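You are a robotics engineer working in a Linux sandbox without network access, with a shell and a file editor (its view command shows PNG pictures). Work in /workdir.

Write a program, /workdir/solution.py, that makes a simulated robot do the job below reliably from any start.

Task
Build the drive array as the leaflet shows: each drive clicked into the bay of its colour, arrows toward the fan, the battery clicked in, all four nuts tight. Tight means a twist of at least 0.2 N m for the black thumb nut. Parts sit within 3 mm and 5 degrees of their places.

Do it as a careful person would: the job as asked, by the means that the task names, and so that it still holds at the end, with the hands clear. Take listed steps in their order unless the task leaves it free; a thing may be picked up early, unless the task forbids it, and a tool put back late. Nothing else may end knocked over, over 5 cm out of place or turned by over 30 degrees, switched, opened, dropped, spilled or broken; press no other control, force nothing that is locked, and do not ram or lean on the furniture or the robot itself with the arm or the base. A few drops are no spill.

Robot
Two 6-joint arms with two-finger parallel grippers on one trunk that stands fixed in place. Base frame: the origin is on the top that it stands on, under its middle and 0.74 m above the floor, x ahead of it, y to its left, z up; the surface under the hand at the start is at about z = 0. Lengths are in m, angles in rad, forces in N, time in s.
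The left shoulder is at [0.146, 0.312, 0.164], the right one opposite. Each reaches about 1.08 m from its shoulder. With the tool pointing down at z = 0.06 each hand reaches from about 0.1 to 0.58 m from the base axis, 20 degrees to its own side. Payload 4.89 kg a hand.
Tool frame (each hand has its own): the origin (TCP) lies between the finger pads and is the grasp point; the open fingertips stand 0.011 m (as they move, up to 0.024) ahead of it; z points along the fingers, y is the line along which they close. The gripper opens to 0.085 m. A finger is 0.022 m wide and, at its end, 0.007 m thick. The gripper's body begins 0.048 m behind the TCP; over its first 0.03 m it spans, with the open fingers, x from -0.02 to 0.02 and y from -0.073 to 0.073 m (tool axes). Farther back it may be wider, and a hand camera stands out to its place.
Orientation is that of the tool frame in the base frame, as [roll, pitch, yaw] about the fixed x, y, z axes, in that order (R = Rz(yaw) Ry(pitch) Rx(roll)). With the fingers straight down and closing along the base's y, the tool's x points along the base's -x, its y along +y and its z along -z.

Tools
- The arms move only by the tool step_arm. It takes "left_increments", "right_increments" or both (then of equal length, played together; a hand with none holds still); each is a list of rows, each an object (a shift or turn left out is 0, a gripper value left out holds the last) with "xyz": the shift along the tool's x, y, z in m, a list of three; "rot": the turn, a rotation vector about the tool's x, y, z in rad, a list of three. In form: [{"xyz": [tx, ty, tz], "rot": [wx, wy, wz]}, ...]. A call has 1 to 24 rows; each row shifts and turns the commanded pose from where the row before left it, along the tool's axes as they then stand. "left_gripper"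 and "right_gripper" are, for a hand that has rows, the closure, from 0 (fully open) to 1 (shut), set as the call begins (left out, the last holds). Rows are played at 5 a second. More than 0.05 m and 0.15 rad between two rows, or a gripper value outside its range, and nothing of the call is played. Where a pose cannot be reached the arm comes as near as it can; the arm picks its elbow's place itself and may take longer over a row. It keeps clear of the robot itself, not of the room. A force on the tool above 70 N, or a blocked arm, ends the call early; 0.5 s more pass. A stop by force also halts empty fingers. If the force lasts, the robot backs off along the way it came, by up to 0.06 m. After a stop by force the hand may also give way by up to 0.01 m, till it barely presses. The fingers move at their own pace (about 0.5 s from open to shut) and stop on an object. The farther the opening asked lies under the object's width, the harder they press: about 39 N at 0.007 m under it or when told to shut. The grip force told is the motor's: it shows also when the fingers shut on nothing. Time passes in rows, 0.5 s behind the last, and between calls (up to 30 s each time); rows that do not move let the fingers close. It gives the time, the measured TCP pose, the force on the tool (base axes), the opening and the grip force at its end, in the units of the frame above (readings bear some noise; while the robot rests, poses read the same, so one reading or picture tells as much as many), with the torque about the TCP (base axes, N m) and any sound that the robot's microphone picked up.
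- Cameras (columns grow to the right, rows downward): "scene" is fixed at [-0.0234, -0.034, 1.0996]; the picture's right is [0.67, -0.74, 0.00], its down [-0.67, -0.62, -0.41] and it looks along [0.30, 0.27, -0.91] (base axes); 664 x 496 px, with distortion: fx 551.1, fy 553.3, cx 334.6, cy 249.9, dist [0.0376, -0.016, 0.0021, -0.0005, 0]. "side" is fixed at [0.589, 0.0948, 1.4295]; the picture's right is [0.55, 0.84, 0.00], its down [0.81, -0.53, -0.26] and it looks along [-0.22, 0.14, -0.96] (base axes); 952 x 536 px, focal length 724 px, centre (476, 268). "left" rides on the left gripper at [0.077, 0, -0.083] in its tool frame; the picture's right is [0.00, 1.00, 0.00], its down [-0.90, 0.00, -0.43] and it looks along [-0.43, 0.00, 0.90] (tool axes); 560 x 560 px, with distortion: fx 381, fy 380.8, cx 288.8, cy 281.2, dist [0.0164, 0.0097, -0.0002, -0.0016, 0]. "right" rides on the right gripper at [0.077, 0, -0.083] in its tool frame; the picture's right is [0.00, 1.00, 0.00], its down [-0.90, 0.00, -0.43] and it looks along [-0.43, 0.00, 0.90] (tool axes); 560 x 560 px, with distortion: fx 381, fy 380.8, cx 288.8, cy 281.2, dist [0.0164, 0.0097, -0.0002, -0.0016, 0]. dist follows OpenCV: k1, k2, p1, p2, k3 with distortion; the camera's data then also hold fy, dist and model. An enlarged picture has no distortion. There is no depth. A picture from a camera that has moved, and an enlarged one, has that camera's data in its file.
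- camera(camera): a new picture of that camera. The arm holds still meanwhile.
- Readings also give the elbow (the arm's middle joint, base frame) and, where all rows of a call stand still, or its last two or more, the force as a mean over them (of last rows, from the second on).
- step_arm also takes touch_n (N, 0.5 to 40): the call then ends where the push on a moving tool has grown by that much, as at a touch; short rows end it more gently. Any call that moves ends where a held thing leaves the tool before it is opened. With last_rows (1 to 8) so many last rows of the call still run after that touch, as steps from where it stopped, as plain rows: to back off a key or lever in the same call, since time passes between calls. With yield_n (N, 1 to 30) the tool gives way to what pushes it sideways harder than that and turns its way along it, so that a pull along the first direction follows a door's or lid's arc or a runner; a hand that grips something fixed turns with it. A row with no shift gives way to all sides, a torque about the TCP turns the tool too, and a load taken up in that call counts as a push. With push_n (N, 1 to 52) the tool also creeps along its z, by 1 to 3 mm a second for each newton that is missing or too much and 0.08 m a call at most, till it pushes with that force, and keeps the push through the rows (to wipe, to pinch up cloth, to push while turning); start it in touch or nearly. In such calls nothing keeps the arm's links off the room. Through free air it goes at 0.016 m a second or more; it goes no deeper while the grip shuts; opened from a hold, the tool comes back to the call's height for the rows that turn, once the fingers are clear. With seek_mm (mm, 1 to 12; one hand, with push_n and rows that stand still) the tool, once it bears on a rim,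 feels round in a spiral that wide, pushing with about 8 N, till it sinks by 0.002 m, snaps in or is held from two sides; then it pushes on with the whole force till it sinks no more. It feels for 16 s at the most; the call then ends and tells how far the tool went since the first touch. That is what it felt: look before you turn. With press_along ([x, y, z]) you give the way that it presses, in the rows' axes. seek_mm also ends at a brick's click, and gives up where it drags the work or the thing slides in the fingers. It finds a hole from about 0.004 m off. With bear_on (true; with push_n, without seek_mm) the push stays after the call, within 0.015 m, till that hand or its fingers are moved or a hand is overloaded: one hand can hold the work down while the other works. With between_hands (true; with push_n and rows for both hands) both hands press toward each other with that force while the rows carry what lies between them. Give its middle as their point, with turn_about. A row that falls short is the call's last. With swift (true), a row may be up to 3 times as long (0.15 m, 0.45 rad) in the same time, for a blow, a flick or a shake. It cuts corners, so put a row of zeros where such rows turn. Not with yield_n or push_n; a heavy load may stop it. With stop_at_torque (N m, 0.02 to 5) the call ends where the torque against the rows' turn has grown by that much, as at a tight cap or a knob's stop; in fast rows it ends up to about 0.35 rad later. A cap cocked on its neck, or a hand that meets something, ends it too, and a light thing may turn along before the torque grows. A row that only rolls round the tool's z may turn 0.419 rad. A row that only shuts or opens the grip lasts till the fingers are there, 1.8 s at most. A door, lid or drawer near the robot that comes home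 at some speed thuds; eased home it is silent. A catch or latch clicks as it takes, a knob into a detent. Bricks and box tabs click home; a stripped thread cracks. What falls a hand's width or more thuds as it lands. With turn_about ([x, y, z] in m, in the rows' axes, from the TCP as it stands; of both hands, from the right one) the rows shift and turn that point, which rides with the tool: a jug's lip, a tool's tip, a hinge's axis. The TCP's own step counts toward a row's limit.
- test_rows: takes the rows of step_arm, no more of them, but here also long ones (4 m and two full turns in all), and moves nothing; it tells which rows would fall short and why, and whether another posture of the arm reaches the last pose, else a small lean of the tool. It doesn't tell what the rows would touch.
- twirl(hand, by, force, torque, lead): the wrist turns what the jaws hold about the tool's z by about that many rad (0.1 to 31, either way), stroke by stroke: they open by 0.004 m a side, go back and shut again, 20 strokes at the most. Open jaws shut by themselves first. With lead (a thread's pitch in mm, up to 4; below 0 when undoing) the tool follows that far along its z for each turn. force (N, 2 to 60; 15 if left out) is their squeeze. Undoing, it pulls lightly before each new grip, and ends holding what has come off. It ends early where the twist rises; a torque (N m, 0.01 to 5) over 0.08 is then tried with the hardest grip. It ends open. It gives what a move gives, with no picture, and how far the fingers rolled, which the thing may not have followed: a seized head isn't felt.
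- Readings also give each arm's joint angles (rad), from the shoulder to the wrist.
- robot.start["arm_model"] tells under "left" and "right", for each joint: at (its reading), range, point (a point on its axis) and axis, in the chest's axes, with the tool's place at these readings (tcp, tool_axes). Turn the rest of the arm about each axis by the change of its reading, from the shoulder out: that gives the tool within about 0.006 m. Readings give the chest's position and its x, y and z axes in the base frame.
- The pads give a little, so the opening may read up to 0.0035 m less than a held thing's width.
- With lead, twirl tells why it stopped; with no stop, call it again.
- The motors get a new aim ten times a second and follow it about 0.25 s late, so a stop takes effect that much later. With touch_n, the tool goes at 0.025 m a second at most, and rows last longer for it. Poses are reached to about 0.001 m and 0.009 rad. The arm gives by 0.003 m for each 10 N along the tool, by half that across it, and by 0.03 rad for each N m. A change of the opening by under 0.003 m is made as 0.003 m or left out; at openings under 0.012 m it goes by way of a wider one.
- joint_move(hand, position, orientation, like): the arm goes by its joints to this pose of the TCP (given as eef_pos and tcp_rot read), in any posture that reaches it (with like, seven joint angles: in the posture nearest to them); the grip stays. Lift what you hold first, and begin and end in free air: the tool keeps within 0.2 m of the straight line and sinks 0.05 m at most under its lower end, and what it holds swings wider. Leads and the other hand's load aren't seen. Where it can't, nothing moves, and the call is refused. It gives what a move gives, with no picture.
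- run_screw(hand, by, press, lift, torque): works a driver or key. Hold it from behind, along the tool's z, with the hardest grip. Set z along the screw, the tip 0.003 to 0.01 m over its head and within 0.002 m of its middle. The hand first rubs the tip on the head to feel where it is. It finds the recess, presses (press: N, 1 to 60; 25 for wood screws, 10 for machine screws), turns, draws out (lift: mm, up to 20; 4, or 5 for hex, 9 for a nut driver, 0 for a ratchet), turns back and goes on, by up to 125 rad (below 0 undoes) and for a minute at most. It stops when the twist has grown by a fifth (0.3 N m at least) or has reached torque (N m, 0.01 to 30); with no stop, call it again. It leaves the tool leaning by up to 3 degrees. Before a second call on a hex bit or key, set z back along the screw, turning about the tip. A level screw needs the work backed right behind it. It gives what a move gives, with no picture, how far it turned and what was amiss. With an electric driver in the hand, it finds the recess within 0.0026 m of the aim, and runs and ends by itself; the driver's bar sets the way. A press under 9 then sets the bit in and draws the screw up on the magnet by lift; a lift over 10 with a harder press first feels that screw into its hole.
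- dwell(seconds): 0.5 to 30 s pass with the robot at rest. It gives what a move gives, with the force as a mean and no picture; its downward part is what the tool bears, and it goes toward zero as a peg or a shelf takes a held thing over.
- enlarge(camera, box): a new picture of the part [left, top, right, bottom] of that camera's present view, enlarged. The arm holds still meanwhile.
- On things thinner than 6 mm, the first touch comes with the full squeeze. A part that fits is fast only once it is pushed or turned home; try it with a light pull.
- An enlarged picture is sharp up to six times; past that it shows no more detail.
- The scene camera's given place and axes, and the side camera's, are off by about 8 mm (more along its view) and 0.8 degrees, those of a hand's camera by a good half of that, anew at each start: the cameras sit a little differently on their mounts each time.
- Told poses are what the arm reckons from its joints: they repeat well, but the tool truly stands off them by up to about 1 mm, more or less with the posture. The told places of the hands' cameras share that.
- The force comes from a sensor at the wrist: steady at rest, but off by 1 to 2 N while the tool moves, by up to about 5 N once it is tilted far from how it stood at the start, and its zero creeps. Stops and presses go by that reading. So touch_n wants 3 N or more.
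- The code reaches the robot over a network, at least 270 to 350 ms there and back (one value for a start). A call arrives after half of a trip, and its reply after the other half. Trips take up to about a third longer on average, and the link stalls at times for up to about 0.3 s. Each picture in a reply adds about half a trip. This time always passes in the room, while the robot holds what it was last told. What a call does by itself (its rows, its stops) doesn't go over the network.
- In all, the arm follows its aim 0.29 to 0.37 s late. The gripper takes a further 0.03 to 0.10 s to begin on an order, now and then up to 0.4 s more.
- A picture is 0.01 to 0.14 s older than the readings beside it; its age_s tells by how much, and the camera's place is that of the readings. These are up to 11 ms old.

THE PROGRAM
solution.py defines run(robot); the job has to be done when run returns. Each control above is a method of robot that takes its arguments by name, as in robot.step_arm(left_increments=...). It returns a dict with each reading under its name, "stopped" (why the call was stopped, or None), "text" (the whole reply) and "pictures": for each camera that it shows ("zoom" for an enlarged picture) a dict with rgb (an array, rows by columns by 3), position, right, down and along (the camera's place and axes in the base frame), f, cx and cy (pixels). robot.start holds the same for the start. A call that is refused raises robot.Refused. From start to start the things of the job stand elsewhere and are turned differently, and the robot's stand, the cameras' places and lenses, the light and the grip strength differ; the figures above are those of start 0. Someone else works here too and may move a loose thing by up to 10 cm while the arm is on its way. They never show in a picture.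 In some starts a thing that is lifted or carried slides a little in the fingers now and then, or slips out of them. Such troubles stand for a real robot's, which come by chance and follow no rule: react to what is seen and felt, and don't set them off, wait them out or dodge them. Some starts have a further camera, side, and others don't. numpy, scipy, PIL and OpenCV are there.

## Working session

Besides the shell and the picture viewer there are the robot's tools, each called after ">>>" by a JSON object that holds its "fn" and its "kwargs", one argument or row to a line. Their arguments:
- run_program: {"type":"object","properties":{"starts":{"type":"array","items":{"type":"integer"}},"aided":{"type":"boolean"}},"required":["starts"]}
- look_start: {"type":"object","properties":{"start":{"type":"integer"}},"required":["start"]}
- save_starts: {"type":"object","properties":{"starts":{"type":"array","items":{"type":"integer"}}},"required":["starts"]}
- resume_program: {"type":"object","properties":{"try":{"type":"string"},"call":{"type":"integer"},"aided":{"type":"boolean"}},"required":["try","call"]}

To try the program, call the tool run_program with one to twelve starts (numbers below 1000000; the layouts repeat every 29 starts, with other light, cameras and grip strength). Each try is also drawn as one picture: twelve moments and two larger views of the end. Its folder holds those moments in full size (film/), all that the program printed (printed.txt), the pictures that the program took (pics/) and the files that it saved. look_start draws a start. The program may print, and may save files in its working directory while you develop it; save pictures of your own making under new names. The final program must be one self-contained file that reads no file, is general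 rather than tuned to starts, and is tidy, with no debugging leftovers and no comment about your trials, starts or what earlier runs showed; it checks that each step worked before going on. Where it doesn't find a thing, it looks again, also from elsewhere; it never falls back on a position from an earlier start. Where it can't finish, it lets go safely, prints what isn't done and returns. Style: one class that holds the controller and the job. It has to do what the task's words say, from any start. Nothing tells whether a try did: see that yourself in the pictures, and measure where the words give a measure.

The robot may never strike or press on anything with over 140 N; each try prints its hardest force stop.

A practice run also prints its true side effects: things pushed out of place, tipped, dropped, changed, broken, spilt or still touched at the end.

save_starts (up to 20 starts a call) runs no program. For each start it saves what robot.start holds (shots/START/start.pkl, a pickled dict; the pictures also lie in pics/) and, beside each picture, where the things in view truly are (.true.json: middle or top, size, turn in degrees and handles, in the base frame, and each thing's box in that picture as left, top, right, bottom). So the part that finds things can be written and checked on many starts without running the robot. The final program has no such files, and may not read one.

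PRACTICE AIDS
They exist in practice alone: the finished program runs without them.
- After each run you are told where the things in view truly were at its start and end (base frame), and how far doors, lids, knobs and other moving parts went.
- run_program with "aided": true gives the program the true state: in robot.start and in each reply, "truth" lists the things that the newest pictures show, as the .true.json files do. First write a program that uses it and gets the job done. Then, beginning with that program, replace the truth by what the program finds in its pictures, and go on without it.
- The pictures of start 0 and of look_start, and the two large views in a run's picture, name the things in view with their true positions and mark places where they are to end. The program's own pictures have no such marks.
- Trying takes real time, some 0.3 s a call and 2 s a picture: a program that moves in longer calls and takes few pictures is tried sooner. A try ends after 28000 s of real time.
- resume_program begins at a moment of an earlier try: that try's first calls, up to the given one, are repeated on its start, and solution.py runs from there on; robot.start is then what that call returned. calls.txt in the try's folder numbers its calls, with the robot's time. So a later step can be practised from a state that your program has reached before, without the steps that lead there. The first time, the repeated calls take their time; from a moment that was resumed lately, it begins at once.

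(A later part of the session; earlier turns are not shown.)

```bash
cd /workdir && cat src/c_motion.py src/d_look.py | head -c 29000
```

```text
class DriveArrayJob:
    """The controller for both arms, and the job that they do. A step that goes wrong raises RuntimeError and is tried anew."""

    def __init__(self, robot):
        self.robot = robot
        self.now = robot.start
        chest = np.array(self.now['chest position'])
        self.arms = {hand: read_arm(self.now['arm_model'][hand], chest) for hand in HANDS}
        self.aim = {hand: snapped(self.tool(hand)) for hand in HANDS}
        self.lens = {hand: self.now['pictures'][hand] for hand in HANDS}
        self.mount = {hand: inverse(self.tool(hand)) @ told_pose(self.lens[hand]) for hand in HANDS}
        self.correction = {hand: np.eye(4) for hand in HANDS}
        self.hand = HANDS[0]
        self.bench = None  # the frame on the table under the chassis, as it first stood
        self.chassis = None
        self.unseen = 0.2  # below this height there may be things that have not been looked at
        self.parts = []
        self.decoys = []  # sightings that a close look did not bear out
        self.shunned = []  # tool poses at which a grip came to nothing
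        self.held = None
        self.heard = ''

    # ------------------------------------------------------------ moving

    def tool(self, hand=None):
        hand = hand or self.hand
        return pose(self.now[hand + '_eef_pos'], Rotation.from_euler('xyz', self.now[hand + '_tcp_rot']).as_rotvec())

    def opening(self):
        return self.now[self.hand + '_finger_gap']

    def note(self, reply):
        """Takes in a move's reply, and raises if the held part has left the fingers."""
        self.now = reply
        self.heard += ' '.join(text for text in reply['text'].split('\n') if text.startswith('heard'))
        if self.held:
            self.held.pose = self.tool() @ self.held.in_hand
            if self.opening() < self.held.grip.width - 0.004:
                self.held.support, self.held, self.aim[self.hand] = 0, None, self.tool()
                raise RuntimeError('it slipped out of the fingers')

    def follow(self, poses, gap=None, rest=2, **options):
        """Plays the poses and then some still rows. False if a touch or the arm's limits ended it early."""
        hand = self.hand
        poses = list(poses) or [self.aim[hand]]
        poses += [poses[-1]] * rest
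        if gap is not None:
            options[hand + '_gripper'] = float(np.clip(1 - gap / OPEN, 0, 1))
        for first in range(0, len(poses), 24):
            start, chunk = self.aim[hand], poses[first:first + 24]
            reply = self.robot.step_arm(**{hand + '_increments': rows_along(start, chunk)}, **options)
            self.aim[hand] = chunk[-1]
            self.note(reply)
            if 'as much as was asked' in self.now['text']:
                way = unit(chunk[-1][:3, 3] - start[:3, 3])
                self.aim[hand] = shifted(chunk[-1], way * dot(way, self.tool()[:3, 3] - chunk[-1][:3, 3]))
                return False
            if self.now['stopped'] or 'out of reach' in self.now['text']:
                self.play([{}, {}])
                return False
        return True

    def play(self, rows, **options):
        """Plays rows whose end the robot decides, and goes on from there."""
        self.note(self.robot.step_arm(**{self.hand + '_increments': rows}, **options))
        self.aim[self.hand] = self.tool()

    def glide(self, goal, stride=0.045, **options):
        return self.follow(line(self.aim[self.hand], goal, stride), **options)

    def rise(self, height, **options):
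        return self.glide(raised(self.aim[self.hand], height), **options)

    def settle(self, goal, point=(0, 0, 0)):
        """Brings a point of the tool to where it would be at the goal, as exactly as the arm can be aimed."""
        for _ in range(3):
            lag = inverse(self.aim[self.hand]) @ self.tool()
            wanted, aims = goal @ inverse(lag), []
            for roll, pitch in itertools.product(np.radians([0, -0.5, 0.5]), repeat=2):
                turned = snapped(wanted @ pose(rotvec=(roll, pitch, 0)))
                aims.append(snapped(shifted(turned, apply(goal, point) - apply(turned @ lag, point))))
            errors = [np.hypot(np.linalg.norm((apply(T, point) - apply(goal, point)) * (1, 1, 0.3)), 0.02 * apart(T, goal)[1])
                      for T in [aim @ lag for aim in aims] + [self.tool()]]
            if errors[-1] < min(errors[:-1]) + 0.00015:
                return
            if not self.glide(aims[np.argmin(errors[:-1])], stride=0.02):
                raise RuntimeError('the hand cannot get to its place')

    def fixtures(self):
        """The boxes of the drive rack, the fan holder and the chassis' body."""
        stands = slab((-0.037, 0.062), (0.159, 0.321), 0.022), slab((0.097, 0.2), (-0.275, -0.17), 0.023)
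        return [(self.bench @ T, size) for T, size in stands] + [(self.chassis @ pose((0, 0, -CHASSIS[2] / 2)), CHASSIS)]

    def floors(self):
        """The boxes of the table, the kit's board and the board next to it."""
        boards = slab((-0.072, 0.217), (-0.34, 0.34), BOARD_TOP), slab((-0.072, 0.217), (-1.1, -0.367), BOARD_TOP)
        return [(pose((0.3, 0, -0.1)), (2, 3, 0.2))] + [(self.bench @ T, size) for T, size in boards]

    def standing(self, without=None):
        """The boxes of all that stands on the floors: camera pole, other work, wall, leaflet, pegs, posts and parts."""
        boxes = [slab((-0.12, 0.05), (-0.045, 0.045), 0.075), slab((-0.26, -0.08), (-0.04, 0.04), 1.2)]
        if self.bench is None:
            return boxes
        room = [slab((-0.072, 0.217), (-1.1, -0.56), 0.06), slab((0.25, 0.46), (-0.95, -0.05), 0.03), slab((0.44, 0.64), (-1.5, 1.5), 1.5),
                (pose((0.36, 0.19, 0.11), (0, 0.54, 0)), (0.08, 0.45, 0.31))]
        room += [(pose((x, y, 0)), (0.006, 0.006, 0.06)) for x in (-0.0325, 0.0325) for y in (-0.19, -0.245)]
        boxes += [(self.bench @ T, size) for T, size in room] + self.fixtures()
        boxes += [(self.chassis @ pose((x, y, POST_TOP / 2)), (0.006, 0.006, POST_TOP)) for x, y in POSTS]
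        return boxes + boxes_of([part for part in self.parts if part is not without and part.support > 0.55])

    def obstacles(self, without=None):
        return self.standing(without) + (self.floors() if self.bench is not None else [])

    def parked(self, hand):
        """The posture in which an arm is folded back out of the other's way."""
        return np.array([-0.9 if hand == 'left' else -0.3, -0.6, 1.25, 0, np.pi / 2, 0])

    def clearance(self, hand, poses, gap, boxes, load=None):
        """For each tool pose, by how much the arm clears the boxes and the robot, beyond the margins it needs."""
        arm, other = self.arms[hand], HANDS[hand == HANDS[0]]
        q = posture_for(arm, np.array(poses))
        spare = np.full(len(q), -1.0)
        with np.errstate(invalid='ignore'):
            inside = np.all((q > arm.low) & (q < arm.high), axis=1)
        if not inside.any():
            return spare
        T, capsules = skeleton(arm, q[inside])
        balls = hand_balls(gap)
        gripper, radii = apply(T, balls[:, :3]), balls[:, 3]
        links, link_radii = capsule_balls(capsules[1:])
        wrist, wrist_radii = capsule_balls(capsules[3:])
        resting = posture_for(self.arms[other], self.aim[other]) if hand == self.hand else self.parked(other)
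        body = skeleton(self.arms[other], resting)[1] + capsules[:2]
        gaps = [box_gaps(gripper, boxes) - radii - np.where(radii > 0.01, 0.005, 0.001), box_gaps(links, boxes) - link_radii - 0.005,
                capsule_gaps(gripper, body) - radii - 0.012, capsule_gaps(wrist, body) - wrist_radii - 0.012,
                gripper[..., 2] - radii - self.unseen]
        if load is not None:
            load = apply(T, load)
            gaps += [box_gaps(load, boxes) - 0.009, capsule_gaps(load, body) - 0.005]
        spare[inside] = np.concatenate(gaps, axis=1).min(1)
        return spare

    def route(self, hand, start, goal, gap, boxes, load=None):
        """Poses that lead up from the start, over and down to the goal; None if there is no clear way."""
        arm, heights = self.arms[hand], np.array([0, 0.02, 0.04, 0.07, 0.1, 0.13, 0.16, 0.2, 0.25, 0.3])
        ends = []
        for T in (start, goal):
            column = [raised(T, height) for height in heights]
            bare = self.clearance(hand, column, gap, boxes)
            reached = np.minimum.accumulate(bare) >= (min(0, bare[0]) - 0.003 if T is start else -0.002)
            loaded = self.clearance(hand, column, gap, boxes, load)
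            if T is start:
                hemmed = np.clip(loaded[reached].max(), -0.02, 0)
            ends.append([(heights[k], column[k]) for k in np.flatnonzero(reached & (loaded >= (hemmed if T is start else 0)))])
        pairs = sorted(itertools.product(*ends), key=lambda pair: pair[0][0] + pair[1][0])
        for margin, ((_, A), (_, B)) in itertools.product((0.012, 0), pairs):
            qa, qb = posture_for(arm, np.array([A, B]))
            over = sweep(arm, qa, qb)
            close = skeleton(arm, np.linspace(qa, qb, 3 * len(over) + 2))[0]
            gone, left = (np.minimum(1, np.linalg.norm(close[:, :3, 3] - T[:3, 3], axis=1) / 0.08) for T in (A, B))
            if np.all(self.clearance(hand, close, gap, boxes, load) >= margin * np.minimum(gone, left) + hemmed * (1 - gone) - 1e-4):
                up = [] if np.allclose(A, start) else line(start, A) + [A]
                down = [] if np.allclose(B, goal) else [B] + line(B, goal)
                return up + over + down
        return None

    def reachable(self, poses):
        """Asks the robot whether it would follow these poses from where it is."""
        picked = [poses[k] for k in np.unique(np.linspace(len(poses) - 1, 0, 24).round().astype(int))]
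        reply = self.robot.test_rows(**{self.hand + '_increments': rows_along(self.aim[self.hand], picked)})
        return 'fall short' not in reply['text']

    def travel(self, goal, gap=None):
        """Takes the hand, with what it holds, to a pose by a clear way. False if there is none."""
        load = load_points(self.held.kind, self.held.in_hand) if self.held else None
        poses = self.route(self.hand, self.aim[self.hand], snapped(goal), gap or self.opening(), self.obstacles(self.held), load)
        return poses is not None and self.reachable(poses) and self.follow(poses, gap)

    def withdraw(self):
        """Raises the hand from where it starts and draws it back from the wall."""
        x, _, z = self.aim[self.hand][:3, 3]
        self.rise(0.42 - z, rest=0)
        self.glide(shifted(self.aim[self.hand], (min(0, 0.48 - x), 0, 0.06)), rest=0)

    def use(self, hand):
        """Makes this the working hand, with the other arm folded back."""
        if hand != self.hand:
            if not self.travel(skeleton(self.arms[self.hand], self.parked(self.hand))[0][0]):
                raise RuntimeError(f'the {self.hand} arm finds no way to fold back')
            self.hand = hand

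    def change_hands(self):
        self.use(HANDS[self.hand == HANDS[0]])

    # ------------------------------------------------------------ choosing how to take a part, and where to

    def seats(self, kind):
        """The free poses, in the chassis frame, that count as a part's place, and how deep it goes in there."""
        height, sleeve = SIZES[kind][2], SIZES['sleeve'][2]
        if kind in BAYS:
            return [pose((0, BAYS[kind], height / 2 - BAY_DEPTH)) @ spin(yaw) for yaw in (0, np.pi)[:1 if kind in DRIVES else 2]], BAY_DEPTH
        if kind == 'plate':
            return [pose((0, 0, sleeve + height / 2)) @ spin(yaw) for yaw in (0, np.pi)], POST_TOP - sleeve
        floor = 0 if kind == 'sleeve' else sleeve + SIZES['plate'][2]
        taken = [tuple(part.seat[:2, 3]) for part in self.parts if part.kind == kind and part.seat is not None]
        return [pose((*post, floor + height / 2)) @ spin(yaw) for post in POSTS if post not in taken
                for yaw in np.arange(8) * np.pi / 4], POST_TOP - floor

    def resting_places(self, part, stances):
        """Poses in which a part may be set down on a free, flat spot."""
        spots = [(x, y, 0) for x in (-0.13, -0.17) for y in np.arange(-0.28, 0.1, 0.04)]
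        spots = apply(self.bench, spots + [(0.15, y, BOARD_TOP) for y in np.arange(-0.12, 0.29, 0.04)])
        doubts = boxes_of(other for other in self.parts + self.decoys if other is not part and other.kind == 'nut')
        room = box_gaps(spots + 0.01 * UP, self.standing(part) + doubts + [(pose(arm.base), (0.4, 0.4, 1)) for arm in self.arms.values()])
        best = distinct([(min(free, 0.07) - 0.02 * np.linalg.norm(spot - part.pose[:3, 3]), pose(spot))
                         for free, spot in zip(room, spots) if free > max(SIZES[part.kind][:2]) / 2 + 0.012], 0.07)
        return [raised(spot, np.abs(stance[2, :3] @ SIZES[part.kind]) / 2 + 0.002) @ spin(yaw) @ stance
                for _, spot in best[:4] for stance in stances for yaw in np.arange(8) * np.pi / 4]

    def can_turn(self, part, T):
        """Whether a hand could take a part that lay at T in a grip that is good for a quarter turn toward upright."""
        grips = turning_grips(part.kind, T, (-45, 45) if T[2, 2] > -0.5 else (-150, 150))
        takes = T @ np.array([grip.pose for grip in grips])
        return any(self.clearance(hand, [*takes, *backed(takes, 0.05)], grips[0].gap, self.obstacles(part)).reshape(2, -1).min(0).max() > 0
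                   for hand in HANDS)

    def ways(self, part, grips, goals, depth):
        """Yields ways to take the part to one of the goals, clear by the robot's model, the simplest first."""
        boxes, sources, ways = self.obstacles(part), np.array(alike(part.kind, part.pose)), []
        for hand, grip in itertools.product(HANDS, grips if goals else []):
            takes, puts = sources @ grip.pose, np.array(goals) @ grip.pose
            if takes[:, 2, 2].min() > -0.4 or puts[:, 2, 2].min() > -0.4:
                continue
            spare = self.clearance(hand, [*takes, *backed(takes, 0.02), *backed(takes, self.hover(part))], grip.gap, boxes).reshape(3, -1).min(0)
            if spare.max() < 0:
                continue
            spare = np.minimum(spare, self.clearance(hand, takes, grip.width, boxes))
            room = self.clearance(hand, [*puts, *raised(puts, depth + 0.02)], min(grip.width + 0.007, OPEN), boxes).reshape(2, -1).min(0)
            costs = []
            for poses, free in ((takes, spare), (puts, room)):
                roll = posture_for(self.arms[hand], poses)[:, 5]
                costs.append((np.where(free < 0, np.inf, 0.5 * np.arccos(-poses[:, 2, 2].clip(-1, 1)) + 0.03 * np.abs(roll) +
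                                       20 * np.maximum(0, 0.008 - free)), roll))
            again = [sum(np.less(apart(take, old), (0.0025, 0.1)).all() for old in self.shunned) for take in takes]
            cost = (costs[0][0] + again)[:, None] + costs[1][0] + 0.05 * np.abs(costs[0][1][:, None] - costs[1][1])
            for i, k in zip(*np.unravel_index(np.argsort(cost, axis=None)[:3], cost.shape)):
                if np.isfinite(cost[i, k]):
                    ways.append(Record(cost=cost[i, k] + grip.cost + 0.3 * (hand != self.hand), hand=hand, grip=grip, source=sources[i], goal=k))
        unlike = {}
        for way in sorted(ways, key=lambda way: way.cost):
            unlike.setdefault((way.hand, way.goal, *np.round(5 * (way.source @ way.grip.pose)[:3, :3].ravel())), way)
        for way in list(unlike.values())[:30]:
            take, put = way.source @ way.grip.pose, goals[way.goal] @ way.grip.pose
            carry = self.route(way.hand, raised(take, LIFT), raised(put, depth + 0.02), way.grip.width, boxes,
                               load_points(part.kind, inverse(way.grip.pose)))
            if carry is not None:
                way.path = [take, *carry, put]
                yield way

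    def hover(self, part):
        """How far from its grip the hand stops for a last look at a part."""
        return 0.19 if part.kind == 'plate' else 0.05

    def choose(self, part, grips, goals, depth):
        """The simplest way that the robot itself also finds in reach, with that way's hand made ready; None if there is none."""
        for way in itertools.islice(self.ways(part, grips, goals, depth), 12):
            self.use(way.hand)
            approach = self.route(way.hand, self.aim[way.hand], backed(way.path[0], self.hover(part)), way.grip.gap, self.obstacles())
            if approach is not None and self.reachable(approach + way.path[:1]) and self.reachable(approach[::3] + way.path):
                return way
        return None

    # ------------------------------------------------------------ looking

    def viewpoint(self, point, distance, yaw, tilt):
        """The tool pose from which the camera sees a point, clear of the fingers; tilt 0 looks straight down."""
        mount = self.mount[self.hand]
        turned = spin(yaw) @ DOWN @ lean(np.arcsin(-mount[0, 2]) - tilt)
        return shifted(turned, point - apply(turned @ mount, unit(np.array([0, -0.15, 1])) * distance))

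    def facing(self, point):
        return np.arctan2(*(point - self.arms[self.hand].base)[1::-1])

    def go_and_see(self, viewpoints):
        """Takes the camera to the first of the viewpoints that it can get to."""
        spare = self.clearance(self.hand, viewpoints, OPEN, self.obstacles())
        return any(self.travel(viewpoints[k], OPEN) for k in np.flatnonzero(spare > 0.004)[:6])

    def photo(self, points=None):
        """A view from the working hand's camera, enlarged round the points if any are given."""
        hand, lens = self.hand, self.lens[self.hand]
        extent = np.array(lens['rgb'].shape[1::-1])
        middle, half = extent / 2, extent.min() / 2
        if points is not None:
            seen = apply(inverse(self.tool() @ self.mount[hand] @ self.correction[hand]), points)
            pixels = np.clip(lens['f'] * seen[:, :2] / np.maximum(seen[:, 2:], 0.01) + (lens['cx'], lens['cy']), 0, extent)
            half = np.clip(np.ptp(pixels, axis=0).max() / 2, half / 5, half)
            middle = np.clip((pixels.min(0) + pixels.max(0)) / 2, half, extent - half)
        picture = self.robot.enlarge(camera=hand, box=[int(side) for side in (*(middle - half), *(middle + half))])['pictures']['zoom']
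        tool, balls = told_pose(picture) @ inverse(self.mount[hand]), hand_balls(self.opening())[3:]
        covers = [np.c_[apply(tool, balls[:, :3]), balls[:, 3]]]
        for side, arm in self.arms.items():
            centres, radii = capsule_balls(skeleton(arm, posture_for(arm, self.aim[side]))[1][:2])
            covers.append(np.c_[centres[0], radii * 0.8])
        view = make_view(picture, self.correction[hand], np.concatenate(covers))
        view.tool = tool
        return view

    def surroundings(self, part, margin):
        return np.concatenate([box_points(T, np.add(size, 2 * margin)) for T, size in part_boxes(part.kind, part.pose)])

    def solids(self, without=None):
        """What may hide a part from the camera."""
        known = boxes_of(part for part in self.parts if part is not without and part.sure)
        return [box_solid(*box) for box in self.fixtures() + known]

    def find_chassis(self):
        """Looks along the table for the chassis' colour labels."""
        for distance, y in itertools.product((0.42, 0.5), (0.2, 0.05, 0.35, -0.1, -0.25)):
            point = np.array([0.26, y, DECK])
            if self.go_and_see([self.viewpoint(point, distance, self.facing(point), tilt) for tilt in (0.15, 0.35)]):
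                if found := find_labels(self.photo()):
                    self.chassis, self.bench = found[0], raised(found[0], -DECK)
                    return
        raise RuntimeError('the chassis is not to be seen')

    def calibrate(self):
        """Finds how the camera truly sits on the hand, from views with the labels in different parts of the picture."""
        labels = apply(self.chassis, [(x, y, 0) for x in (-0.07, 0.07) for y in (-0.045, 0.095)])
        stations = [(-1.5, 0.3, 0.3, 0), (-0.8, 0.15, 0.34, 0.11), (0, 0.55, 0.3, 0), (0, 0.15, 0.34, -0.11),
                    (0.8, 0.3, 0.38, 0.12), (1.5, 0.1, 0.28, 0), (1.2, 0.15, 0.34, -0.11)]
        views = []
        for extra in (0, 0.05):
            for turn, tilt, distance, aside in stations:
                yaw = self.facing(labels.mean(0)) + turn + 6 * extra
                point = labels.mean(0) + apply(spin(yaw), (0, aside, 0))
                if self.go_and_see([self.viewpoint(point, distance + extra + back, yaw, t) for back in (0, 0.06) for t in (tilt, 0.45, 0.1)]):
                    views.append(self.photo(labels))
            fit = fit_mount(views)
            if fit and fit[2] < 0.0005:
                self.correction[self.hand], self.chassis, self.bench = fit[0], levelled(fit[1], DECK), levelled(fit[1], 0)
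                return
        raise RuntimeError(f'the {self.hand} camera gets no good views of the chassis')

    def track_chassis(self, view):
        """Brings the chassis' pose up to date from a view; it is not fixed to the board."""
        solids = [box_solid(*box) for box in boxes_of(self.parts)]
        give = (0.002, 0.002, 0.0007, 0.003, 0.003, 0.01)
        score, T = best_fit([view], SHAPES['chassis'], [self.chassis], give, solids, 0.002)
        if score < 0.55:
            starts = [self.chassis @ pose((x, y, 0)) for x, y in itertools.product((-0.005, 0, 0.005), repeat=2)]
            score, T = best_fit([view], SHAPES['chassis'], starts, give, solids, 0.004)
        if score > 0.5:
            self.move_chassis(T)

    def move_chassis(self, T):
        self.chassis = levelled(T, DECK)
        for part in self.parts:
            if part.seat is not None and part is not self.held:
                part.pose = self.chassis @ part.seat

    def survey(self):
        """Views of the whole table."""
        views = []
        for x, y in [(0.13, y) for y in (0.27, 0.09, -0.09, -0.27, -0.42)] + [(-0.1, y) for y in (-0.42, -0.27, -0.09, 0.09, 0.27)]:
            point = apply(self.bench, (x, y, 0))
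            if self.go_and_see([self.viewpoint(point, 0.45, self.facing(point) + turn, tilt) for tilt in (0.1, 0.3, 0.5, 0.7, -0.15)
                                for turn in (0, 1.57, -1.57, 2.6)]):
                views.append(self.photo())
        return views, np.array([self.bench[:2, 3] - (0.36, 0.55), self.bench[:2, 3] + (0.33, 0.43)])

    def views_round(self, point, distance, frame):
        """Views of a point from three sides, enlarged round the frame's points; the other hand helps out where it has to."""
        views = []
        for _ in HANDS:
            for turn in sorted((-1.6, 0, 1.6), reverse=bool(posture_for(self.arms[self.hand], self.aim[self.hand])[5] < 0)):
                if self.go_and_see([self.viewpoint(point, distance + back, self.facing(point) + turn + extra, tilt)
                                    for back in (0, 0.07) for tilt in (0.5, 0.25, 0.7) for extra in (0, 0.5, -0.5)]):
                    views.append(self.photo(frame))
            if len(views) >= 2:
                break
            self.change_hands()
        return views

    def is_new(self, kind, T):
        """Whether a sighting is clear of the chassis, the parts already known and the decoys."""
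        known = self.fixtures()[-1:] + boxes_of(self.parts) + [(decoy.pose, (0.02,) * 3) for decoy in self.decoys if decoy.kind == kind]
        return box_gaps(T[None, :3, 3], known)[0] > 0.004

    def sightings(self, views, area, kind, wanted, solids):
        """Loose parts of a kind that the views show, as (support, pose), the likeliest first."""
        if kind == 'nut':
            found = nut_guesses(views, area, (0, BOARD_TOP), 12)
            for plate in (part for part in self.parts if part.kind == 'plate' and part.seat is not None):
                above = nut_guesses(views, area, (plate.pose[2, 3] + 0.0015,), 8)
                found = [(score, T) for score, T in found if np.any(np.abs(apply(inverse(plate.pose), T[:3, 3])[:2]) > (0.07, 0.14))]
                found += [(score, T) for score, T in above if np.all(np.abs(apply(inverse(plate.pose), T[:3, 3])[:2]) < (0.065, 0.135))]
            found = [(score - 0.25 * (apply(inverse(self.bench), T[:3, 3])[1] < -0.38), T) for score, T in found if score > 0.3]
            return [(score, T) for score, T in distinct(found, 0.015) if self.is_new(kind, T)][:wanted + 3]
        for anyhow in (False, True):
            found = [(score, T) for score, T in find_parts(views, area, kind, solids, anyhow) if score > 0.45 and self.is_new(kind, T)][:wanted]
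            if len(found) == wanted and all(score > 0.57 for score, _ in found):
                break
        return found

    def scan(self, views, area, kinds):
        """Enters the loose parts of these kinds that the views show, in place of those that were thought to be in the area."""
        for kind in kinds:
            self.parts = [part for part in self.parts if part.kind != kind or part.seat is not None or
                          not np.all((part.pose[:2, 3] > area[0]) & (part.pose[:2, 3] < area[1]))]
            wanted = sum(STEPS, ()).count(kind) - sum(part.kind == kind and part.sure for part in self.parts)
            for score, T in self.sightings(views, area, kind, max(wanted, 1), self.solids()) if views else []:
                self.parts.append(Record(kind=kind, pose=T, seat=None, support=score, sure=kind != 'nut' and score > 0.57 and slant(T) < 0.06))

    def inspect(self, part):
        """Looks closely at a part that may lie any way up. False if it is not there."""
        centre, nut = part.pose[:3, 3], part.kind == 'nut'
        views = self.views_round(centre, 0.2 if nut else 0.3, self.surroundings(part, 0.02))
        if not views:
            return False
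        solids = self.solids(part)
        if nut:
            score, T = fit_nut(views, part.pose, solids)
        else:
            give = (0.005, 0.005, 0.005, 0.1, 0.1, 0.1)
            found = [best_fit(views, SHAPES[part.kind], [part.pose], give, solids, 0.004)]
            if found[0][0] < 0.75:
                found += find_parts(views, square(centre, 0.09), part.kind, solids, True)
            score, T = max(found, key=lambda fit: fit[0])
        part.support, part.sure = score, score > (0.68 if nut else 0.6)
        if part.sure:
            part.pose = right_way(views, part.kind, T, solids)
        return part.sure

    def forget(self, part):
        self.parts = [other for other in self.parts if other is not part]

    def look_again(self, part):
        """Looks for a part round the place where it was last known to be."""
        centre = part.pose[:3, 3] * (1, 1, 0)
        self.forget(part)
        self.scan(self.views_round(centre, 0.4, None), square(centre, 0.16), [part.kind])

    def find(self, kind):
        """A loose part of this kind whose pose is known; searches ever more widely for one."""
        for search in range(4):
            if search > 1:
                self.change_hands()
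                self.decoys = self.decoys if search == 2 else []
            if search:
                self.scan(*self.survey(), [kind])
            for part in [part for part in self.parts if part.kind == kind and part.seat is None]:
                if part.sure or self.inspect(part):
                    return part
                self.forget(part)
                self.decoys.append(part)
        return None
```

```bash
cd /workdir && cat src/c_motion.py src/d_look.py | tail -c +29001
```

```text
(no output)
```

```bash
cd /workdir && cat src/b_vision.py src/b2_shapes.py src/b3_search.py
```

```text
# ---------------------------------------------------------------- pictures

def told_pose(picture):
    """The camera's pose as the robot tells it: x to the picture's right, y down, z along the view."""
    axes = np.array([picture['right'], picture['down'], picture['along']]).T
    return pose(picture['position'], Rotation.from_matrix(axes).as_rotvec())


def make_view(picture, correction, balls):
    """An undistorted picture with its camera, its edges, and the pixels that the robot (balls that cover it) leaves clear."""
    smooth = cv2.GaussianBlur(picture['rgb'].astype(np.float32), (0, 0), np.clip(picture['f'] / 1000, 0.7, 1.5))
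    view = Record(told=told_pose(picture), camera=told_pose(picture) @ correction, f=picture['f'], rgb=smooth, edges=edge_field(smooth),
                  centre=np.array([picture['cx'], picture['cy']]) - 0.5)
    covered = np.zeros(smooth.shape[:2], np.uint8)
    for pixel, depth, radius in zip(project(view, balls[:, :3]), apply(inverse(view.camera), balls[:, :3])[:, 2], balls[:, 3]):
        if depth > 1.5 * radius:
            cv2.circle(covered, pixel.round().astype(int).tolist(), int(view.f * radius / depth), 1, -1)
    view.clear = covered == 0
    return view


def brightness(rgb):
    return np.maximum(np.maximum(rgb[..., 0], rgb[..., 1]), rgb[..., 2])


def edge_field(rgb):
    """Squared colour gradients at twice their angle, so that their sign drops out, relative to the brightness around."""
    gx, gy = (cv2.Sobel(rgb, -1, *order, scale=1 / 8) for order in ((1, 0), (0, 1)))
    level = cv2.GaussianBlur(brightness(rgb), (0, 0), 5) + 25
    return np.stack([dot(gx, gx) - dot(gy, gy), 2 * dot(gx, gy)], -1) / level[..., None] ** 2


def project(view, points):
    seen = apply(inverse(view.camera), points)
    return view.f * seen[..., :2] / np.maximum(seen[..., 2:], 1e-3) + view.centre


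def on_level(view, pixels, height):
    """Where the rays through pixels meet a level plane."""
    rays = np.concatenate([(pixels - view.centre) / view.f, np.ones_like(pixels[..., :1])], -1) @ view.camera[:3, :3].T
    return view.camera[:3, 3] + rays * (height - view.camera[2, 3]) / rays[..., 2:]


def in_frame(view, pixels, border=3):
    return np.all((pixels > border) & (pixels < np.array(view.rgb.shape[1::-1]) - 1 - border), axis=-1)


def look_up(image, pixels):
    grid = np.atleast_3d(pixels[None] if pixels.ndim == 2 else pixels).astype(np.float32)
    return cv2.remap(image, grid, None, cv2.INTER_LINEAR).reshape(*pixels.shape[:-1], -1)


def hue_match(rgb, colour):
    """From 0 to 1, how well pixels fit one of the kit's strong colours."""
    hue, saturation, value = np.moveaxis(cv2.cvtColor(np.float32(rgb).reshape(1, -1, 3), cv2.COLOR_RGB2HSV)[0], -1, 0)
    middle, width, least = HUES[colour]
    match = np.clip(1.5 - np.abs((hue - middle + 180) % 360 - 180) / width, 0, 1) * np.clip((saturation - least) / 0.1 + 0.5, 0, 1)
    return (match * (value > 20)).reshape(np.shape(rgb)[:-1])


def label_places():
    return [(colour, np.array([side * LABEL_X, BAYS[colour], 0])) for colour in DRIVES for side in (-1, 1)]


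def find_labels(view):
    """The chassis' pose and the pixels of its colour labels, as (pose, {label number: pixel}); None if not seen."""
    blobs, grain = [], (view.camera[2, 3] - DECK) / view.f
    for colour in DRIVES:
        mask = (hue_match(view.rgb, colour) > 0.5).astype(np.uint8)
        for contour in cv2.findContours(mask, cv2.RETR_EXTERNAL, cv2.CHAIN_APPROX_NONE)[0]:
            if len(contour) > 12 and in_frame(view, contour).all():
                rim = on_level(view, contour[:, 0].astype(float), DECK)[:, :2].astype(np.float32) * 1000
                sides, moments = np.sort(cv2.minAreaRect(rim)[1]), cv2.moments(rim)
                if np.allclose(sides / 1000 + grain, LABEL, rtol=0.2, atol=grain) and moments['m00'] > 0.75 * sides.prod():
                    blobs.append((colour, np.array([moments['m10'], moments['m01'], 0]) / moments['m00'] / 1000 + UP * DECK))
    places = label_places()
    pairs = [(k, spot) for k, (colour, _) in enumerate(places) for seen, spot in blobs if seen == colour]
    best = None, {}
    for (i, a), (j, b) in itertools.combinations(pairs, 2):
        seen, drawn = b - a, places[j][1] - places[i][1]
        if np.linalg.norm(drawn) > 0.06 and abs(np.linalg.norm(seen) / np.linalg.norm(drawn) - 1) < 0.08:
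            T = pose((a + b) / 2) @ spin(np.arctan2(*seen[1::-1]) - np.arctan2(*drawn[1::-1])) @ pose(-(places[i][1] + places[j][1]) / 2)
            found = {k: project(view, spot) for k, spot in pairs if np.linalg.norm(apply(T, places[k][1]) - spot) < 0.006}
            if len(found) > len(best[1]):
                best = T, found
    return best if len(best[1]) >= 5 else None


def fit_mount(views):
    """The error in the camera's told place, and the chassis' pose, from several views of the labels."""
    sightings = [(view, *found) for view in views if (found := find_labels(view))]
    if len(sightings) < 3:
        return None
    first, places = sightings[0][1], np.array([place for _, place in label_places()])

    def misfit(x):
        correction, chassis = pose(x[:3], x[3:6]), shifted(first @ spin(x[9]), x[6:9])
        rows = [x[:6] / [0.02, 0.02, 0.02, 0.03, 0.03, 0.03], [x[8] / 0.003]]
        for view, _, found in sightings:
            seen = apply(inverse(view.told @ correction) @ chassis, places[list(found)])
            rows.append(((seen[:, :2] - (np.array(list(found.values())) - view.centre) / view.f * seen[:, 2:]) * 1000).ravel())
        return np.concatenate(rows)

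    fit = least_squares(misfit, np.zeros(10), x_scale=0.001, loss='soft_l1', f_scale=0.5)
    return pose(fit.x[:3], fit.x[3:6]), shifted(first @ spin(fit.x[9]), fit.x[6:9]), np.median(np.abs(fit.fun[7:])) / 1000


# ---------------------------------------------------------------- shapes, and fitting them to edges in pictures

def ring(diameter, count=24):
    angles = (np.arange(count) + 0.5) * 2 * np.pi / count
    return np.stack([np.cos(angles), np.sin(angles)], 1) * diameter / 2


def oblong(width, length):
    return np.array([(1, 1), (-1, 1), (-1, -1), (1, -1)]) * (width / 2, length / 2)


def sides_of(outline, height):
    """Starts, ends and outward normals of the sides of a level outline."""
    starts = np.c_[outline, np.full(len(outline), height)]
    ends = np.roll(starts, -1, 0)
    return starts, ends, unit(np.cross(ends - starts, UP))


def edge(start, end, first, second, chamfer=0.0, smooth=False):
    """Rows of samples along an edge: point, direction, the normals of its two faces, chamfer, smoothness."""
    length = np.linalg.norm(end - start)
    count = max(1, round(np.sqrt(length / 0.0008) - 1.2))
    return [np.r_[start + (end - start) * (k + 0.5) / count, (end - start) / length, first, second, chamfer, smooth]
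            for k in range(count)]


def mark(outline, height, normal=UP):
    """The edges of a print or a hole on a level face."""
    return [row for start, end, _ in zip(*sides_of(outline, height)) for row in edge(start, end, normal, normal)], []


def prism(outline, low, high, chamfer=0.0):
    """The edges of an upright prism, and the planes that bound it."""
    starts, ends, normals = sides_of(outline, low)
    lift, rows = UP * (high - low), []
    for start, end, normal, before in zip(starts, ends, normals, np.roll(normals, 1, 0)):
        rows += edge(start, end, normal, -UP, chamfer) + edge(start + lift, end + lift, normal, UP, chamfer)
        rows += edge(start, start + lift, normal, before, chamfer, len(outline) > 4)
    return rows, [np.r_[np.c_[normals, dot(normals, starts)], [(0, 0, 1, high), (0, 0, -1, -low)]]]


def shape(*pieces):
    return Record(edges=np.array([row for rows, _ in pieces for row in rows]), solids=[solid for _, solids in pieces for solid in solids])


def arrows():
    return [np.array([(0, -0.0048), (0.0076, 0.0046), (-0.0076, 0.0046)]) + (x, 0) for x in (-0.0227, 0, 0.0227)]


def make_shapes():
    shapes = {}
    for kind in BAYS:
        width, thickness, height = SIZES[kind]
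        prints = [mark(arrow, height / 2) for arrow in arrows() if kind in DRIVES]
        shapes[kind] = shape(prism(oblong(width, thickness), -height / 2, height / 2, 0.0013), *prints)
    for kind, body in (('sleeve', [prism(ring(0.016), -0.043, 0.043)]),
                       ('nut', [prism(ring(0.027, 12), -0.004, 0.008), prism(ring(0.0144, 12), -0.008, -0.004)])):
        shapes[kind] = shape(*body, *(mark(ring(0.007, 12), end * SIZES[kind][2] / 2, end * UP) for end in (-1, 1)))
    holes = [mark(ring(0.008, 12) + post, 0.0015) for post in POSTS]
    shapes['plate'] = shape(prism(oblong(*SIZES['plate'][:2]), -0.0015, 0.0015), *holes,
                            prism(oblong(*HANDLE[:2]), HANDLE_TOP - HANDLE[2] - 0.0015, HANDLE_TOP - 0.0015, 0.0032))
    slots = [mark(oblong(*np.add(SIZES[kind][:2], 0.0016)) + (0, y), 0) for kind, y in BAYS.items()]
    labels = [mark(oblong(*LABEL) + place[:2], 0) for _, place in label_places()]
    posts = [piece for post in POSTS for piece in (prism(ring(0.006, 16) + post, 0, POST_TOP - 0.001), mark(ring(0.0043, 12) + post, POST_TOP))]
    shapes['chassis'] = shape(*slots, *labels, *posts, mark(oblong(*CHASSIS[:2]), 0))
    shapes['post'] = shape(prism(ring(0.006, 16), -0.011, -0.001), mark(ring(0.0043, 12), 0))
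    return shapes


def box_solid(T, size):
    normals = np.r_[T[:3, :3].T, -T[:3, :3].T]
    return np.c_[normals, normals @ T[:3, 3] + np.tile(size, 2) / 2]


def hidden(points, eye, solids):
    """Which points are hidden from the eye by convex solids, each given as rows of (normal, offset)."""
    if not len(solids) or not len(points):
        return np.zeros(len(points), bool)
    planes, firsts = np.concatenate(solids), np.cumsum([0] + [len(solid) for solid in solids[:-1]])
    rate, room = (eye - points) @ planes[:, :3].T + 1e-12, planes[:, 3] - points @ planes[:, :3].T
    enter = np.maximum.reduceat(np.where(rate < 0, room / rate, 0), firsts, axis=1)
    leave = np.minimum.reduceat(np.where(rate > 0, room / rate, 1), firsts, axis=1)
    return np.any(np.maximum(enter, 0) < leave, axis=1)


def in_sight(view, points, solids):
    """Which points are in the picture, and hidden neither by the robot nor by the solids."""
    pixels = project(view, points)
    seen = in_frame(view, pixels)
    seen[seen] = view.clear[tuple(pixels[seen, ::-1].round().astype(int).T)]
    seen[seen] = ~hidden(points[seen], view.camera[:3, 3], solids)
    return seen


def visible_edges(view, form, T, solids):
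    """Points, directions and weights of the edge samples of a shape at pose T that a view shows."""
    point, along, first, second = np.split(form.edges[:, :12], 4, axis=1)
    chamfer, smooth = form.edges[:, 12:13], form.edges[:, 13] > 0
    eye = apply(inverse(T), view.camera[:3, 3])
    ray = unit(eye - point)
    facing = np.stack([dot(first, ray), dot(second, ray)])
    outline = facing.min(0) <= 0
    inward = np.where(outline[:, None], np.where((np.abs(facing[0]) < np.abs(facing[1]))[:, None], second, first), (first + second) / 2)
    point = point - chamfer * inward
    seen = (facing.max(0) > 0) & (outline | ~smooth) & (np.abs(dot(along, ray)) < 0.998)
    seen[seen] = ~hidden(point[seen], eye, [solid - (0, 0, 0, 0.0012) for solid in form.solids])
    seen[seen] = in_sight(view, apply(T, point[seen]), solids)
    return point[seen], along[seen], np.where(outline | (chamfer[:, 0] == 0), 1, 0.3)[seen]


def nearby_edges(view, form, T, solids, reach):
    """For each visible sample: how a move of the shape shifts it across its edge, and the picture's edges within reach."""
    point, along, weight = visible_edges(view, form, T, solids)
    if len(point) < 3:
        return None
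    M = inverse(view.camera) @ T
    seen = apply(M, point)
    plane = unit(np.cross(seen, along @ M[:3, :3].T))
    across, grain = unit(plane[:, :2]), seen[:, 2] * np.linalg.norm(plane[:, :2], axis=1) / view.f
    steps = np.arange(-(half := min(int(reach / grain.min()) + 3, 70)), half + 1.0)
    found = look_up(view.edges, project(view, apply(T, point))[:, None] + steps[:, None] * across[:, None])
    x, y = across.T[..., None]
    strength = np.sqrt(np.maximum(found[..., 0] * (x * x - y * y) + found[..., 1] * 2 * x * y, 0))
    before, peak, after = strength[:, :-2], strength[:, 1:-1], strength[:, 2:]
    place = steps[1:-1] + np.clip((after - before) / (2 * (2 * peak - before - after) + 1e-9), -0.5, 0.5)
    normal = plane @ M[:3, :3]
    return Record(motion=np.c_[normal, np.cross(point, normal)], weight=weight, grain=grain[:, None], offset=place * grain[:, None],
                  trust=((peak > before) & (peak >= after)) * peak ** 2 / (peak ** 2 + FAINT ** 2), contrast=peak)


def fit_shape(views, form, start, give, solids=(), reach=0.003):
    """The pose near the start at which a shape's edges lie on those in the views; give is how freely it moves, in its own axes."""
    T, stiffness = start, np.diag(1 / np.array(give) ** 2)
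    for widths in np.geomspace(reach, 0.0003, 12).reshape(3, 4):
        sights = [sight for view in views if (sight := nearby_edges(view, form, T, solids, 2.5 * widths[0]))]
        moved, move = np.concatenate(step_between(start, T)), np.zeros(6)
        for width in widths:
            matrix, vector = stiffness.copy(), -stiffness @ moved
            for sight in sights:
                spread = np.maximum(width, 0.7 * sight.grain)
                pull = sight.trust * sight.contrast ** 0.5 * np.exp(-0.5 * ((sight.offset - (sight.motion @ move)[:, None]) / spread) ** 2)
                total = pull.sum(1) + 1e-9
                weighted = sight.motion.T * sight.weight * total / (total + 0.05) / spread[:, 0] ** 2 / 4
                matrix += weighted @ sight.motion
                vector += weighted @ (dot(pull, sight.offset) / total)
            move = np.linalg.solve(matrix, vector)
        T = T @ pose(move[:3], move[3:])
    return T


def support(views, form, T, solids=()):
    """From 0 to 1, how much of what should be seen of a shape's edges the views do show."""
    shown = due = 0
    for view in views:
        if sight := nearby_edges(view, form, T, solids, 0.001):
            near = np.exp(-0.5 * (sight.offset / np.maximum(0.0005, 0.8 * sight.grain)) ** 2)
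            shown, due = shown + sight.weight @ (sight.trust * near).max(1), due + sight.weight.sum()
    return shown / (due + 5)


def best_fit(views, form, starts, give, solids=(), reach=0.003):
    """The best supported of the fits from several starts, as (support, pose)."""
    fits = [fit_shape(views, form, start, give, solids, reach) for start in starts]
    scores = [support(views, form, T, solids) for T in fits]
    return max(scores), fits[np.argmax(scores)]


SHAPES = make_shapes()


# ---------------------------------------------------------------- searching the table for parts

def likeness(rgb, kind):
    """From 0 to 1, how well pixels fit a part's colour."""
    if kind in HUES:
        return hue_match(rgb, kind)
    top = brightness(rgb)
    return np.clip((0.4 - (top + brightness(-rgb)) / (top + 30)) / 0.2, 0, 1)


def from_above(views, area, height):
    """The views laid onto a level plane over the area (corner, corner), each with the mask of what it covers."""
    grid = np.array([[CELL, 0, area[0][0]], [0, CELL, area[0][1]], [0, 0, height], [0, 0, 1]])
    extent = ((area[1] - area[0]) / CELL).astype(int).tolist()
    for view in views:
        lens = np.array([[view.f, 0, view.centre[0]], [0, view.f, view.centre[1]], [0, 0, 1]])
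        warp = lens @ (inverse(view.camera) @ grid)[:3]
        rgb, clear = (cv2.warpPerspective(image, warp, extent, flags=cv2.INTER_LINEAR | cv2.WARP_INVERSE_MAP)
                      for image in (view.rgb, view.clear.astype(np.float32)))
        yield rgb, cv2.erode(np.uint8(clear > 0.99), np.ones((3, 3))).astype(np.float32)


def stamp(outline, yaw):
    """Kernels for an outline, given in cells: two for its edges at twice their angle, and one for its inside."""
    starts, ends, normals = (apply(spin(yaw), rows)[:, :2] for rows in sides_of(outline, 0))
    half = int(np.abs(starts).max()) + 2
    kernels = np.zeros((3, 2 * half + 1, 2 * half + 1), np.float32)
    corners = np.round((np.array([starts, ends]) + half) * 16).astype(np.int32)
    for start, end, (x, y) in zip(*corners.tolist(), normals):
        weight = 1 / len(outline) / max(np.abs(np.subtract(end, start)).max() / 16, 1)
        for kernel, value in zip(kernels, (x * x - y * y, 2 * x * y)):
            cv2.line(kernel, start, end, float(value * weight), shift=4)
    cv2.fillConvexPoly(kernels[2], corners[0], 1, shift=4)
    kernels[2] /= kernels[2].sum()
    return kernels


def peaks(score, cell, count):
    """Rows and columns of a map's highest separate peaks."""
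    tops = np.argwhere((score == ndimage.maximum_filter(score, int(0.014 / cell) * 2 + 1)) & (score > 0.05))
    return sorted(map(tuple, tops), key=lambda top: -score[top])[:count]


def outline_guesses(views, area, kind, stance, floor, count):
    """Poses at which the top of a part, resting so on a floor of that height, matches the views: (score, pose)."""
    width, length, height = np.abs(stance[:3, :3] @ SIZES[kind])
    circle = kind in ROUND and slant(stance) < 0.1
    edges = colour = cover = 0
    for rgb, seen in from_above(views, area, floor + height):
        field = edge_field(rgb)
        edges += field * (seen / (np.hypot(field[..., 0], field[..., 1]) + 4 * FAINT ** 2))[..., None]
        colour, cover = colour + likeness(rgb, kind) * seen, cover + seen
    skip = int(np.sqrt(max(width, length) / 0.012))
    layers = [cv2.GaussianBlur(layer / (cover + 0.7), (0, 0), 0.7 * skip)[::skip, ::skip] for layer in (edges[..., 0], edges[..., 1], colour)]
    outline = (ring(width, 12) if circle else oblong(width, length)) / (CELL * skip)
    yaws, scores = [0] if circle else np.arange(36) * np.pi / 36, []
    for yaw in yaws:
        square, diagonal, inside = (cv2.filter2D(layer, -1, kernel, borderType=cv2.BORDER_CONSTANT) for layer, kernel in zip(layers, stamp(outline, yaw)))
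        scores.append((square + diagonal) * (0.1 + inside))
    score, turn = np.max(scores, 0), np.argmax(scores, 0)
    return [(score[top], pose((*(area[0] + np.flip(top) * CELL * skip), floor + height / 2)) @ spin(yaws[turn[top]]) @ stance)
            for top in peaks(score, CELL * skip, count)]


def dark_spots(views, area, floor, count):
    """Places where most views show a nut-sized dark spot on lighter ground: (score, pose)."""
    darkness = cover = 0
    for rgb, seen in from_above(views, area, floor + 0.012):
        light = np.log(cv2.GaussianBlur(brightness(rgb), (0, 0), 0.003 / CELL) + 10)
        around = np.sort([np.roll(light, shift, (0, 1)) for shift in np.round(ring(0.046, 12) / CELL).astype(int)], axis=0)[2]
        seen = cv2.erode(seen, np.ones((15, 15)))
        darkness, cover = darkness + np.clip(around - light, -0.2, 0.8) * likeness(rgb, 'nut') * seen, cover + seen
    score = cv2.GaussianBlur(darkness / (cover + 0.7), (0, 0), 2)
    return [(score[top], pose((*(area[0] + np.flip(top) * CELL), floor + 0.008))) for top in peaks(score, CELL, count)]


def distinct(found, spacing):
    """The best of scored poses, with those left out that lie close to a better one."""
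    kept = []
    for score, T in sorted(found, key=lambda item: -item[0]):
        if all(np.linalg.norm(T[:3, 3] - other[:3, 3]) > spacing for _, other in kept):
            kept.append((score, T))
    return kept


def face_points(kind, T, axis, sign, spans):
    """A grid of points on one face of a part; spans are shares of the half size along the face's two axes."""
    grid = np.insert(np.array(list(itertools.product(*spans))), axis, sign, axis=1)
    return apply(T, grid * SIZES[kind] / 2)


def seen_mean(views, points, solids, measure):
    """The mean of a measure of (view, pixels) over the points that are in sight."""
    values = [measure(view, project(view, points[seen])) for view in views if (seen := in_sight(view, points, solids)).any()]
    return np.concatenate(values).mean() if values else 0


def colour_fits(views, kind, T, solids):
    axis = np.argmax(np.abs(T[2, :3]))
    points = face_points(kind, T, axis, np.sign(T[2, axis]), [np.linspace(-1, 1, 6) * (0.6 if kind in ROUND else 0.88)] * 2)
    return seen_mean(views, points, solids, lambda view, pixels: likeness(look_up(view.rgb, pixels), kind)) > 0.3


def right_way(views, kind, T, solids):
    """Tells a part's top from its foot, which is bare of print, and which way a drive's arrows point."""
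    if kind in BAYS and slant(T) > 0.6:
        band = 1 - np.linspace(0.005, 0.024, 12) / (SIZES[kind][2] / 2)
        busy = [sum(seen_mean([view for view in views if side * apply(inverse(T), view.camera[:3, 3])[1] > 0.05],
                              face_points(kind, T, 1, side, [np.linspace(-0.7, 0.7, 20), end * band]), solids,
                              lambda view, pixels: np.linalg.norm(look_up(view.edges, pixels), axis=-1) ** 0.5) for side in (-1, 1))
                for end in (1, -1)]
        T = T @ lean(np.pi * np.argmax(busy))
    elif kind != 'nut' and T[2, 2] < 0:
        T = T @ lean(np.pi)
    return max((T, T @ spin(np.pi)), key=lambda T: support(views, SHAPES[kind], T, solids)) if kind in DRIVES else T


def fit_nut(views, guess, solids):
    """The pose, whichever way it lies, of a nut near the guess: (support, pose)."""
    form, give = SHAPES['nut'], (0.006, 0.006, 0.006, 0.3, 0.3, 0.3)
    turns = [spin(2 * np.pi * k / count) @ lean(tilt) for tilt, count in ((0, 1), (0.4, 6), (0.9, 8), (1.57, 10), (2.3, 6), (np.pi, 1))
             for k in range(count)]
    starts = [pose(guess[:3, 3] + UP * height) @ turn @ pose((0, 0, -0.002)) @ spin(twist)
              for turn in turns for height, twist in ((-0.002, 0), (0.006, 0.26))]
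    fits = sorted((best_fit(views, form, [start], give, solids, 0.005) for start in starts), key=lambda fit: -fit[0])
    flip = pose((0, 0, 0.004)) @ lean(np.pi)
    return best_fit(views, form, [T @ way @ spin(twist) for _, T in fits[:4] for way in (np.eye(4), flip) for twist in (0, 0.17, 0.35)],
                    give, solids, 0.002)


def nut_guesses(views, area, floors, count):
    """Likely places of nuts on floors of these heights: (score, pose)."""
    rounds = [(score * 1.5, T) for floor in floors for score, T in outline_guesses(views, area, 'nut', np.eye(4), floor, count)]
    return distinct(rounds + dark_spots(views, area, np.mean(floors), count), 0.018)[:count]


def find_parts(views, area, kind, solids, anyhow):
    """Parts of a kind in the area, as (support, pose), the best first: those that stand on the table or the board, or those that lie anyhow."""
    stances, floors, tries, loose = [np.eye(4)], (0, BOARD_TOP), 3, 0.02
    if anyhow:
        stances += lying(kind)[:2]
        floors, tries, loose = (0, BOARD_TOP, 0.02, 0.032, DECK, 0.06) + (0.09, 0.13, DECK + POST_TOP) * (kind == 'plate'), 25, 0.15
    chance, found = np.random.default_rng(0), []
    for stance in stances:
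        count = 6 if kind == 'sleeve' else 3
        guesses = [guess for floor in floors for guess in outline_guesses(views, area, kind, stance, floor, count)]
        for _, guess in distinct(guesses, 0.012)[:count + anyhow]:
            top = pose(guess[:3, 3] + UP * np.abs(stance[2, :3] @ SIZES[kind]) / 2)
            close = sorted(views, key=lambda view: np.linalg.norm(view.camera[:3, 3] - top[:3, 3]) + 9 * ~in_sight(view, top[None, :3, 3], solids)[0])[:4]
            starts = [top @ pose(chance.normal(0, 0.001 + 0.015 * loose, 3), chance.normal(0, (loose, loose, 0.03))) @ inverse(top) @ guess
                      for _ in range(tries)]
            give = (0.005, 0.005, 0.005, 1.5 * loose, 1.5 * loose, 0.2)
            T = right_way(close, kind, best_fit(close, SHAPES[kind], [guess] + starts, give, solids, 0.005)[1], solids)
            score, T = best_fit(close, SHAPES[kind], [T], give, solids, 0.002)
            if colour_fits(close, kind, T, solids):
                found.append((score, T))
    return distinct(found, 0.015 if kind == 'sleeve' else 0.03)
```

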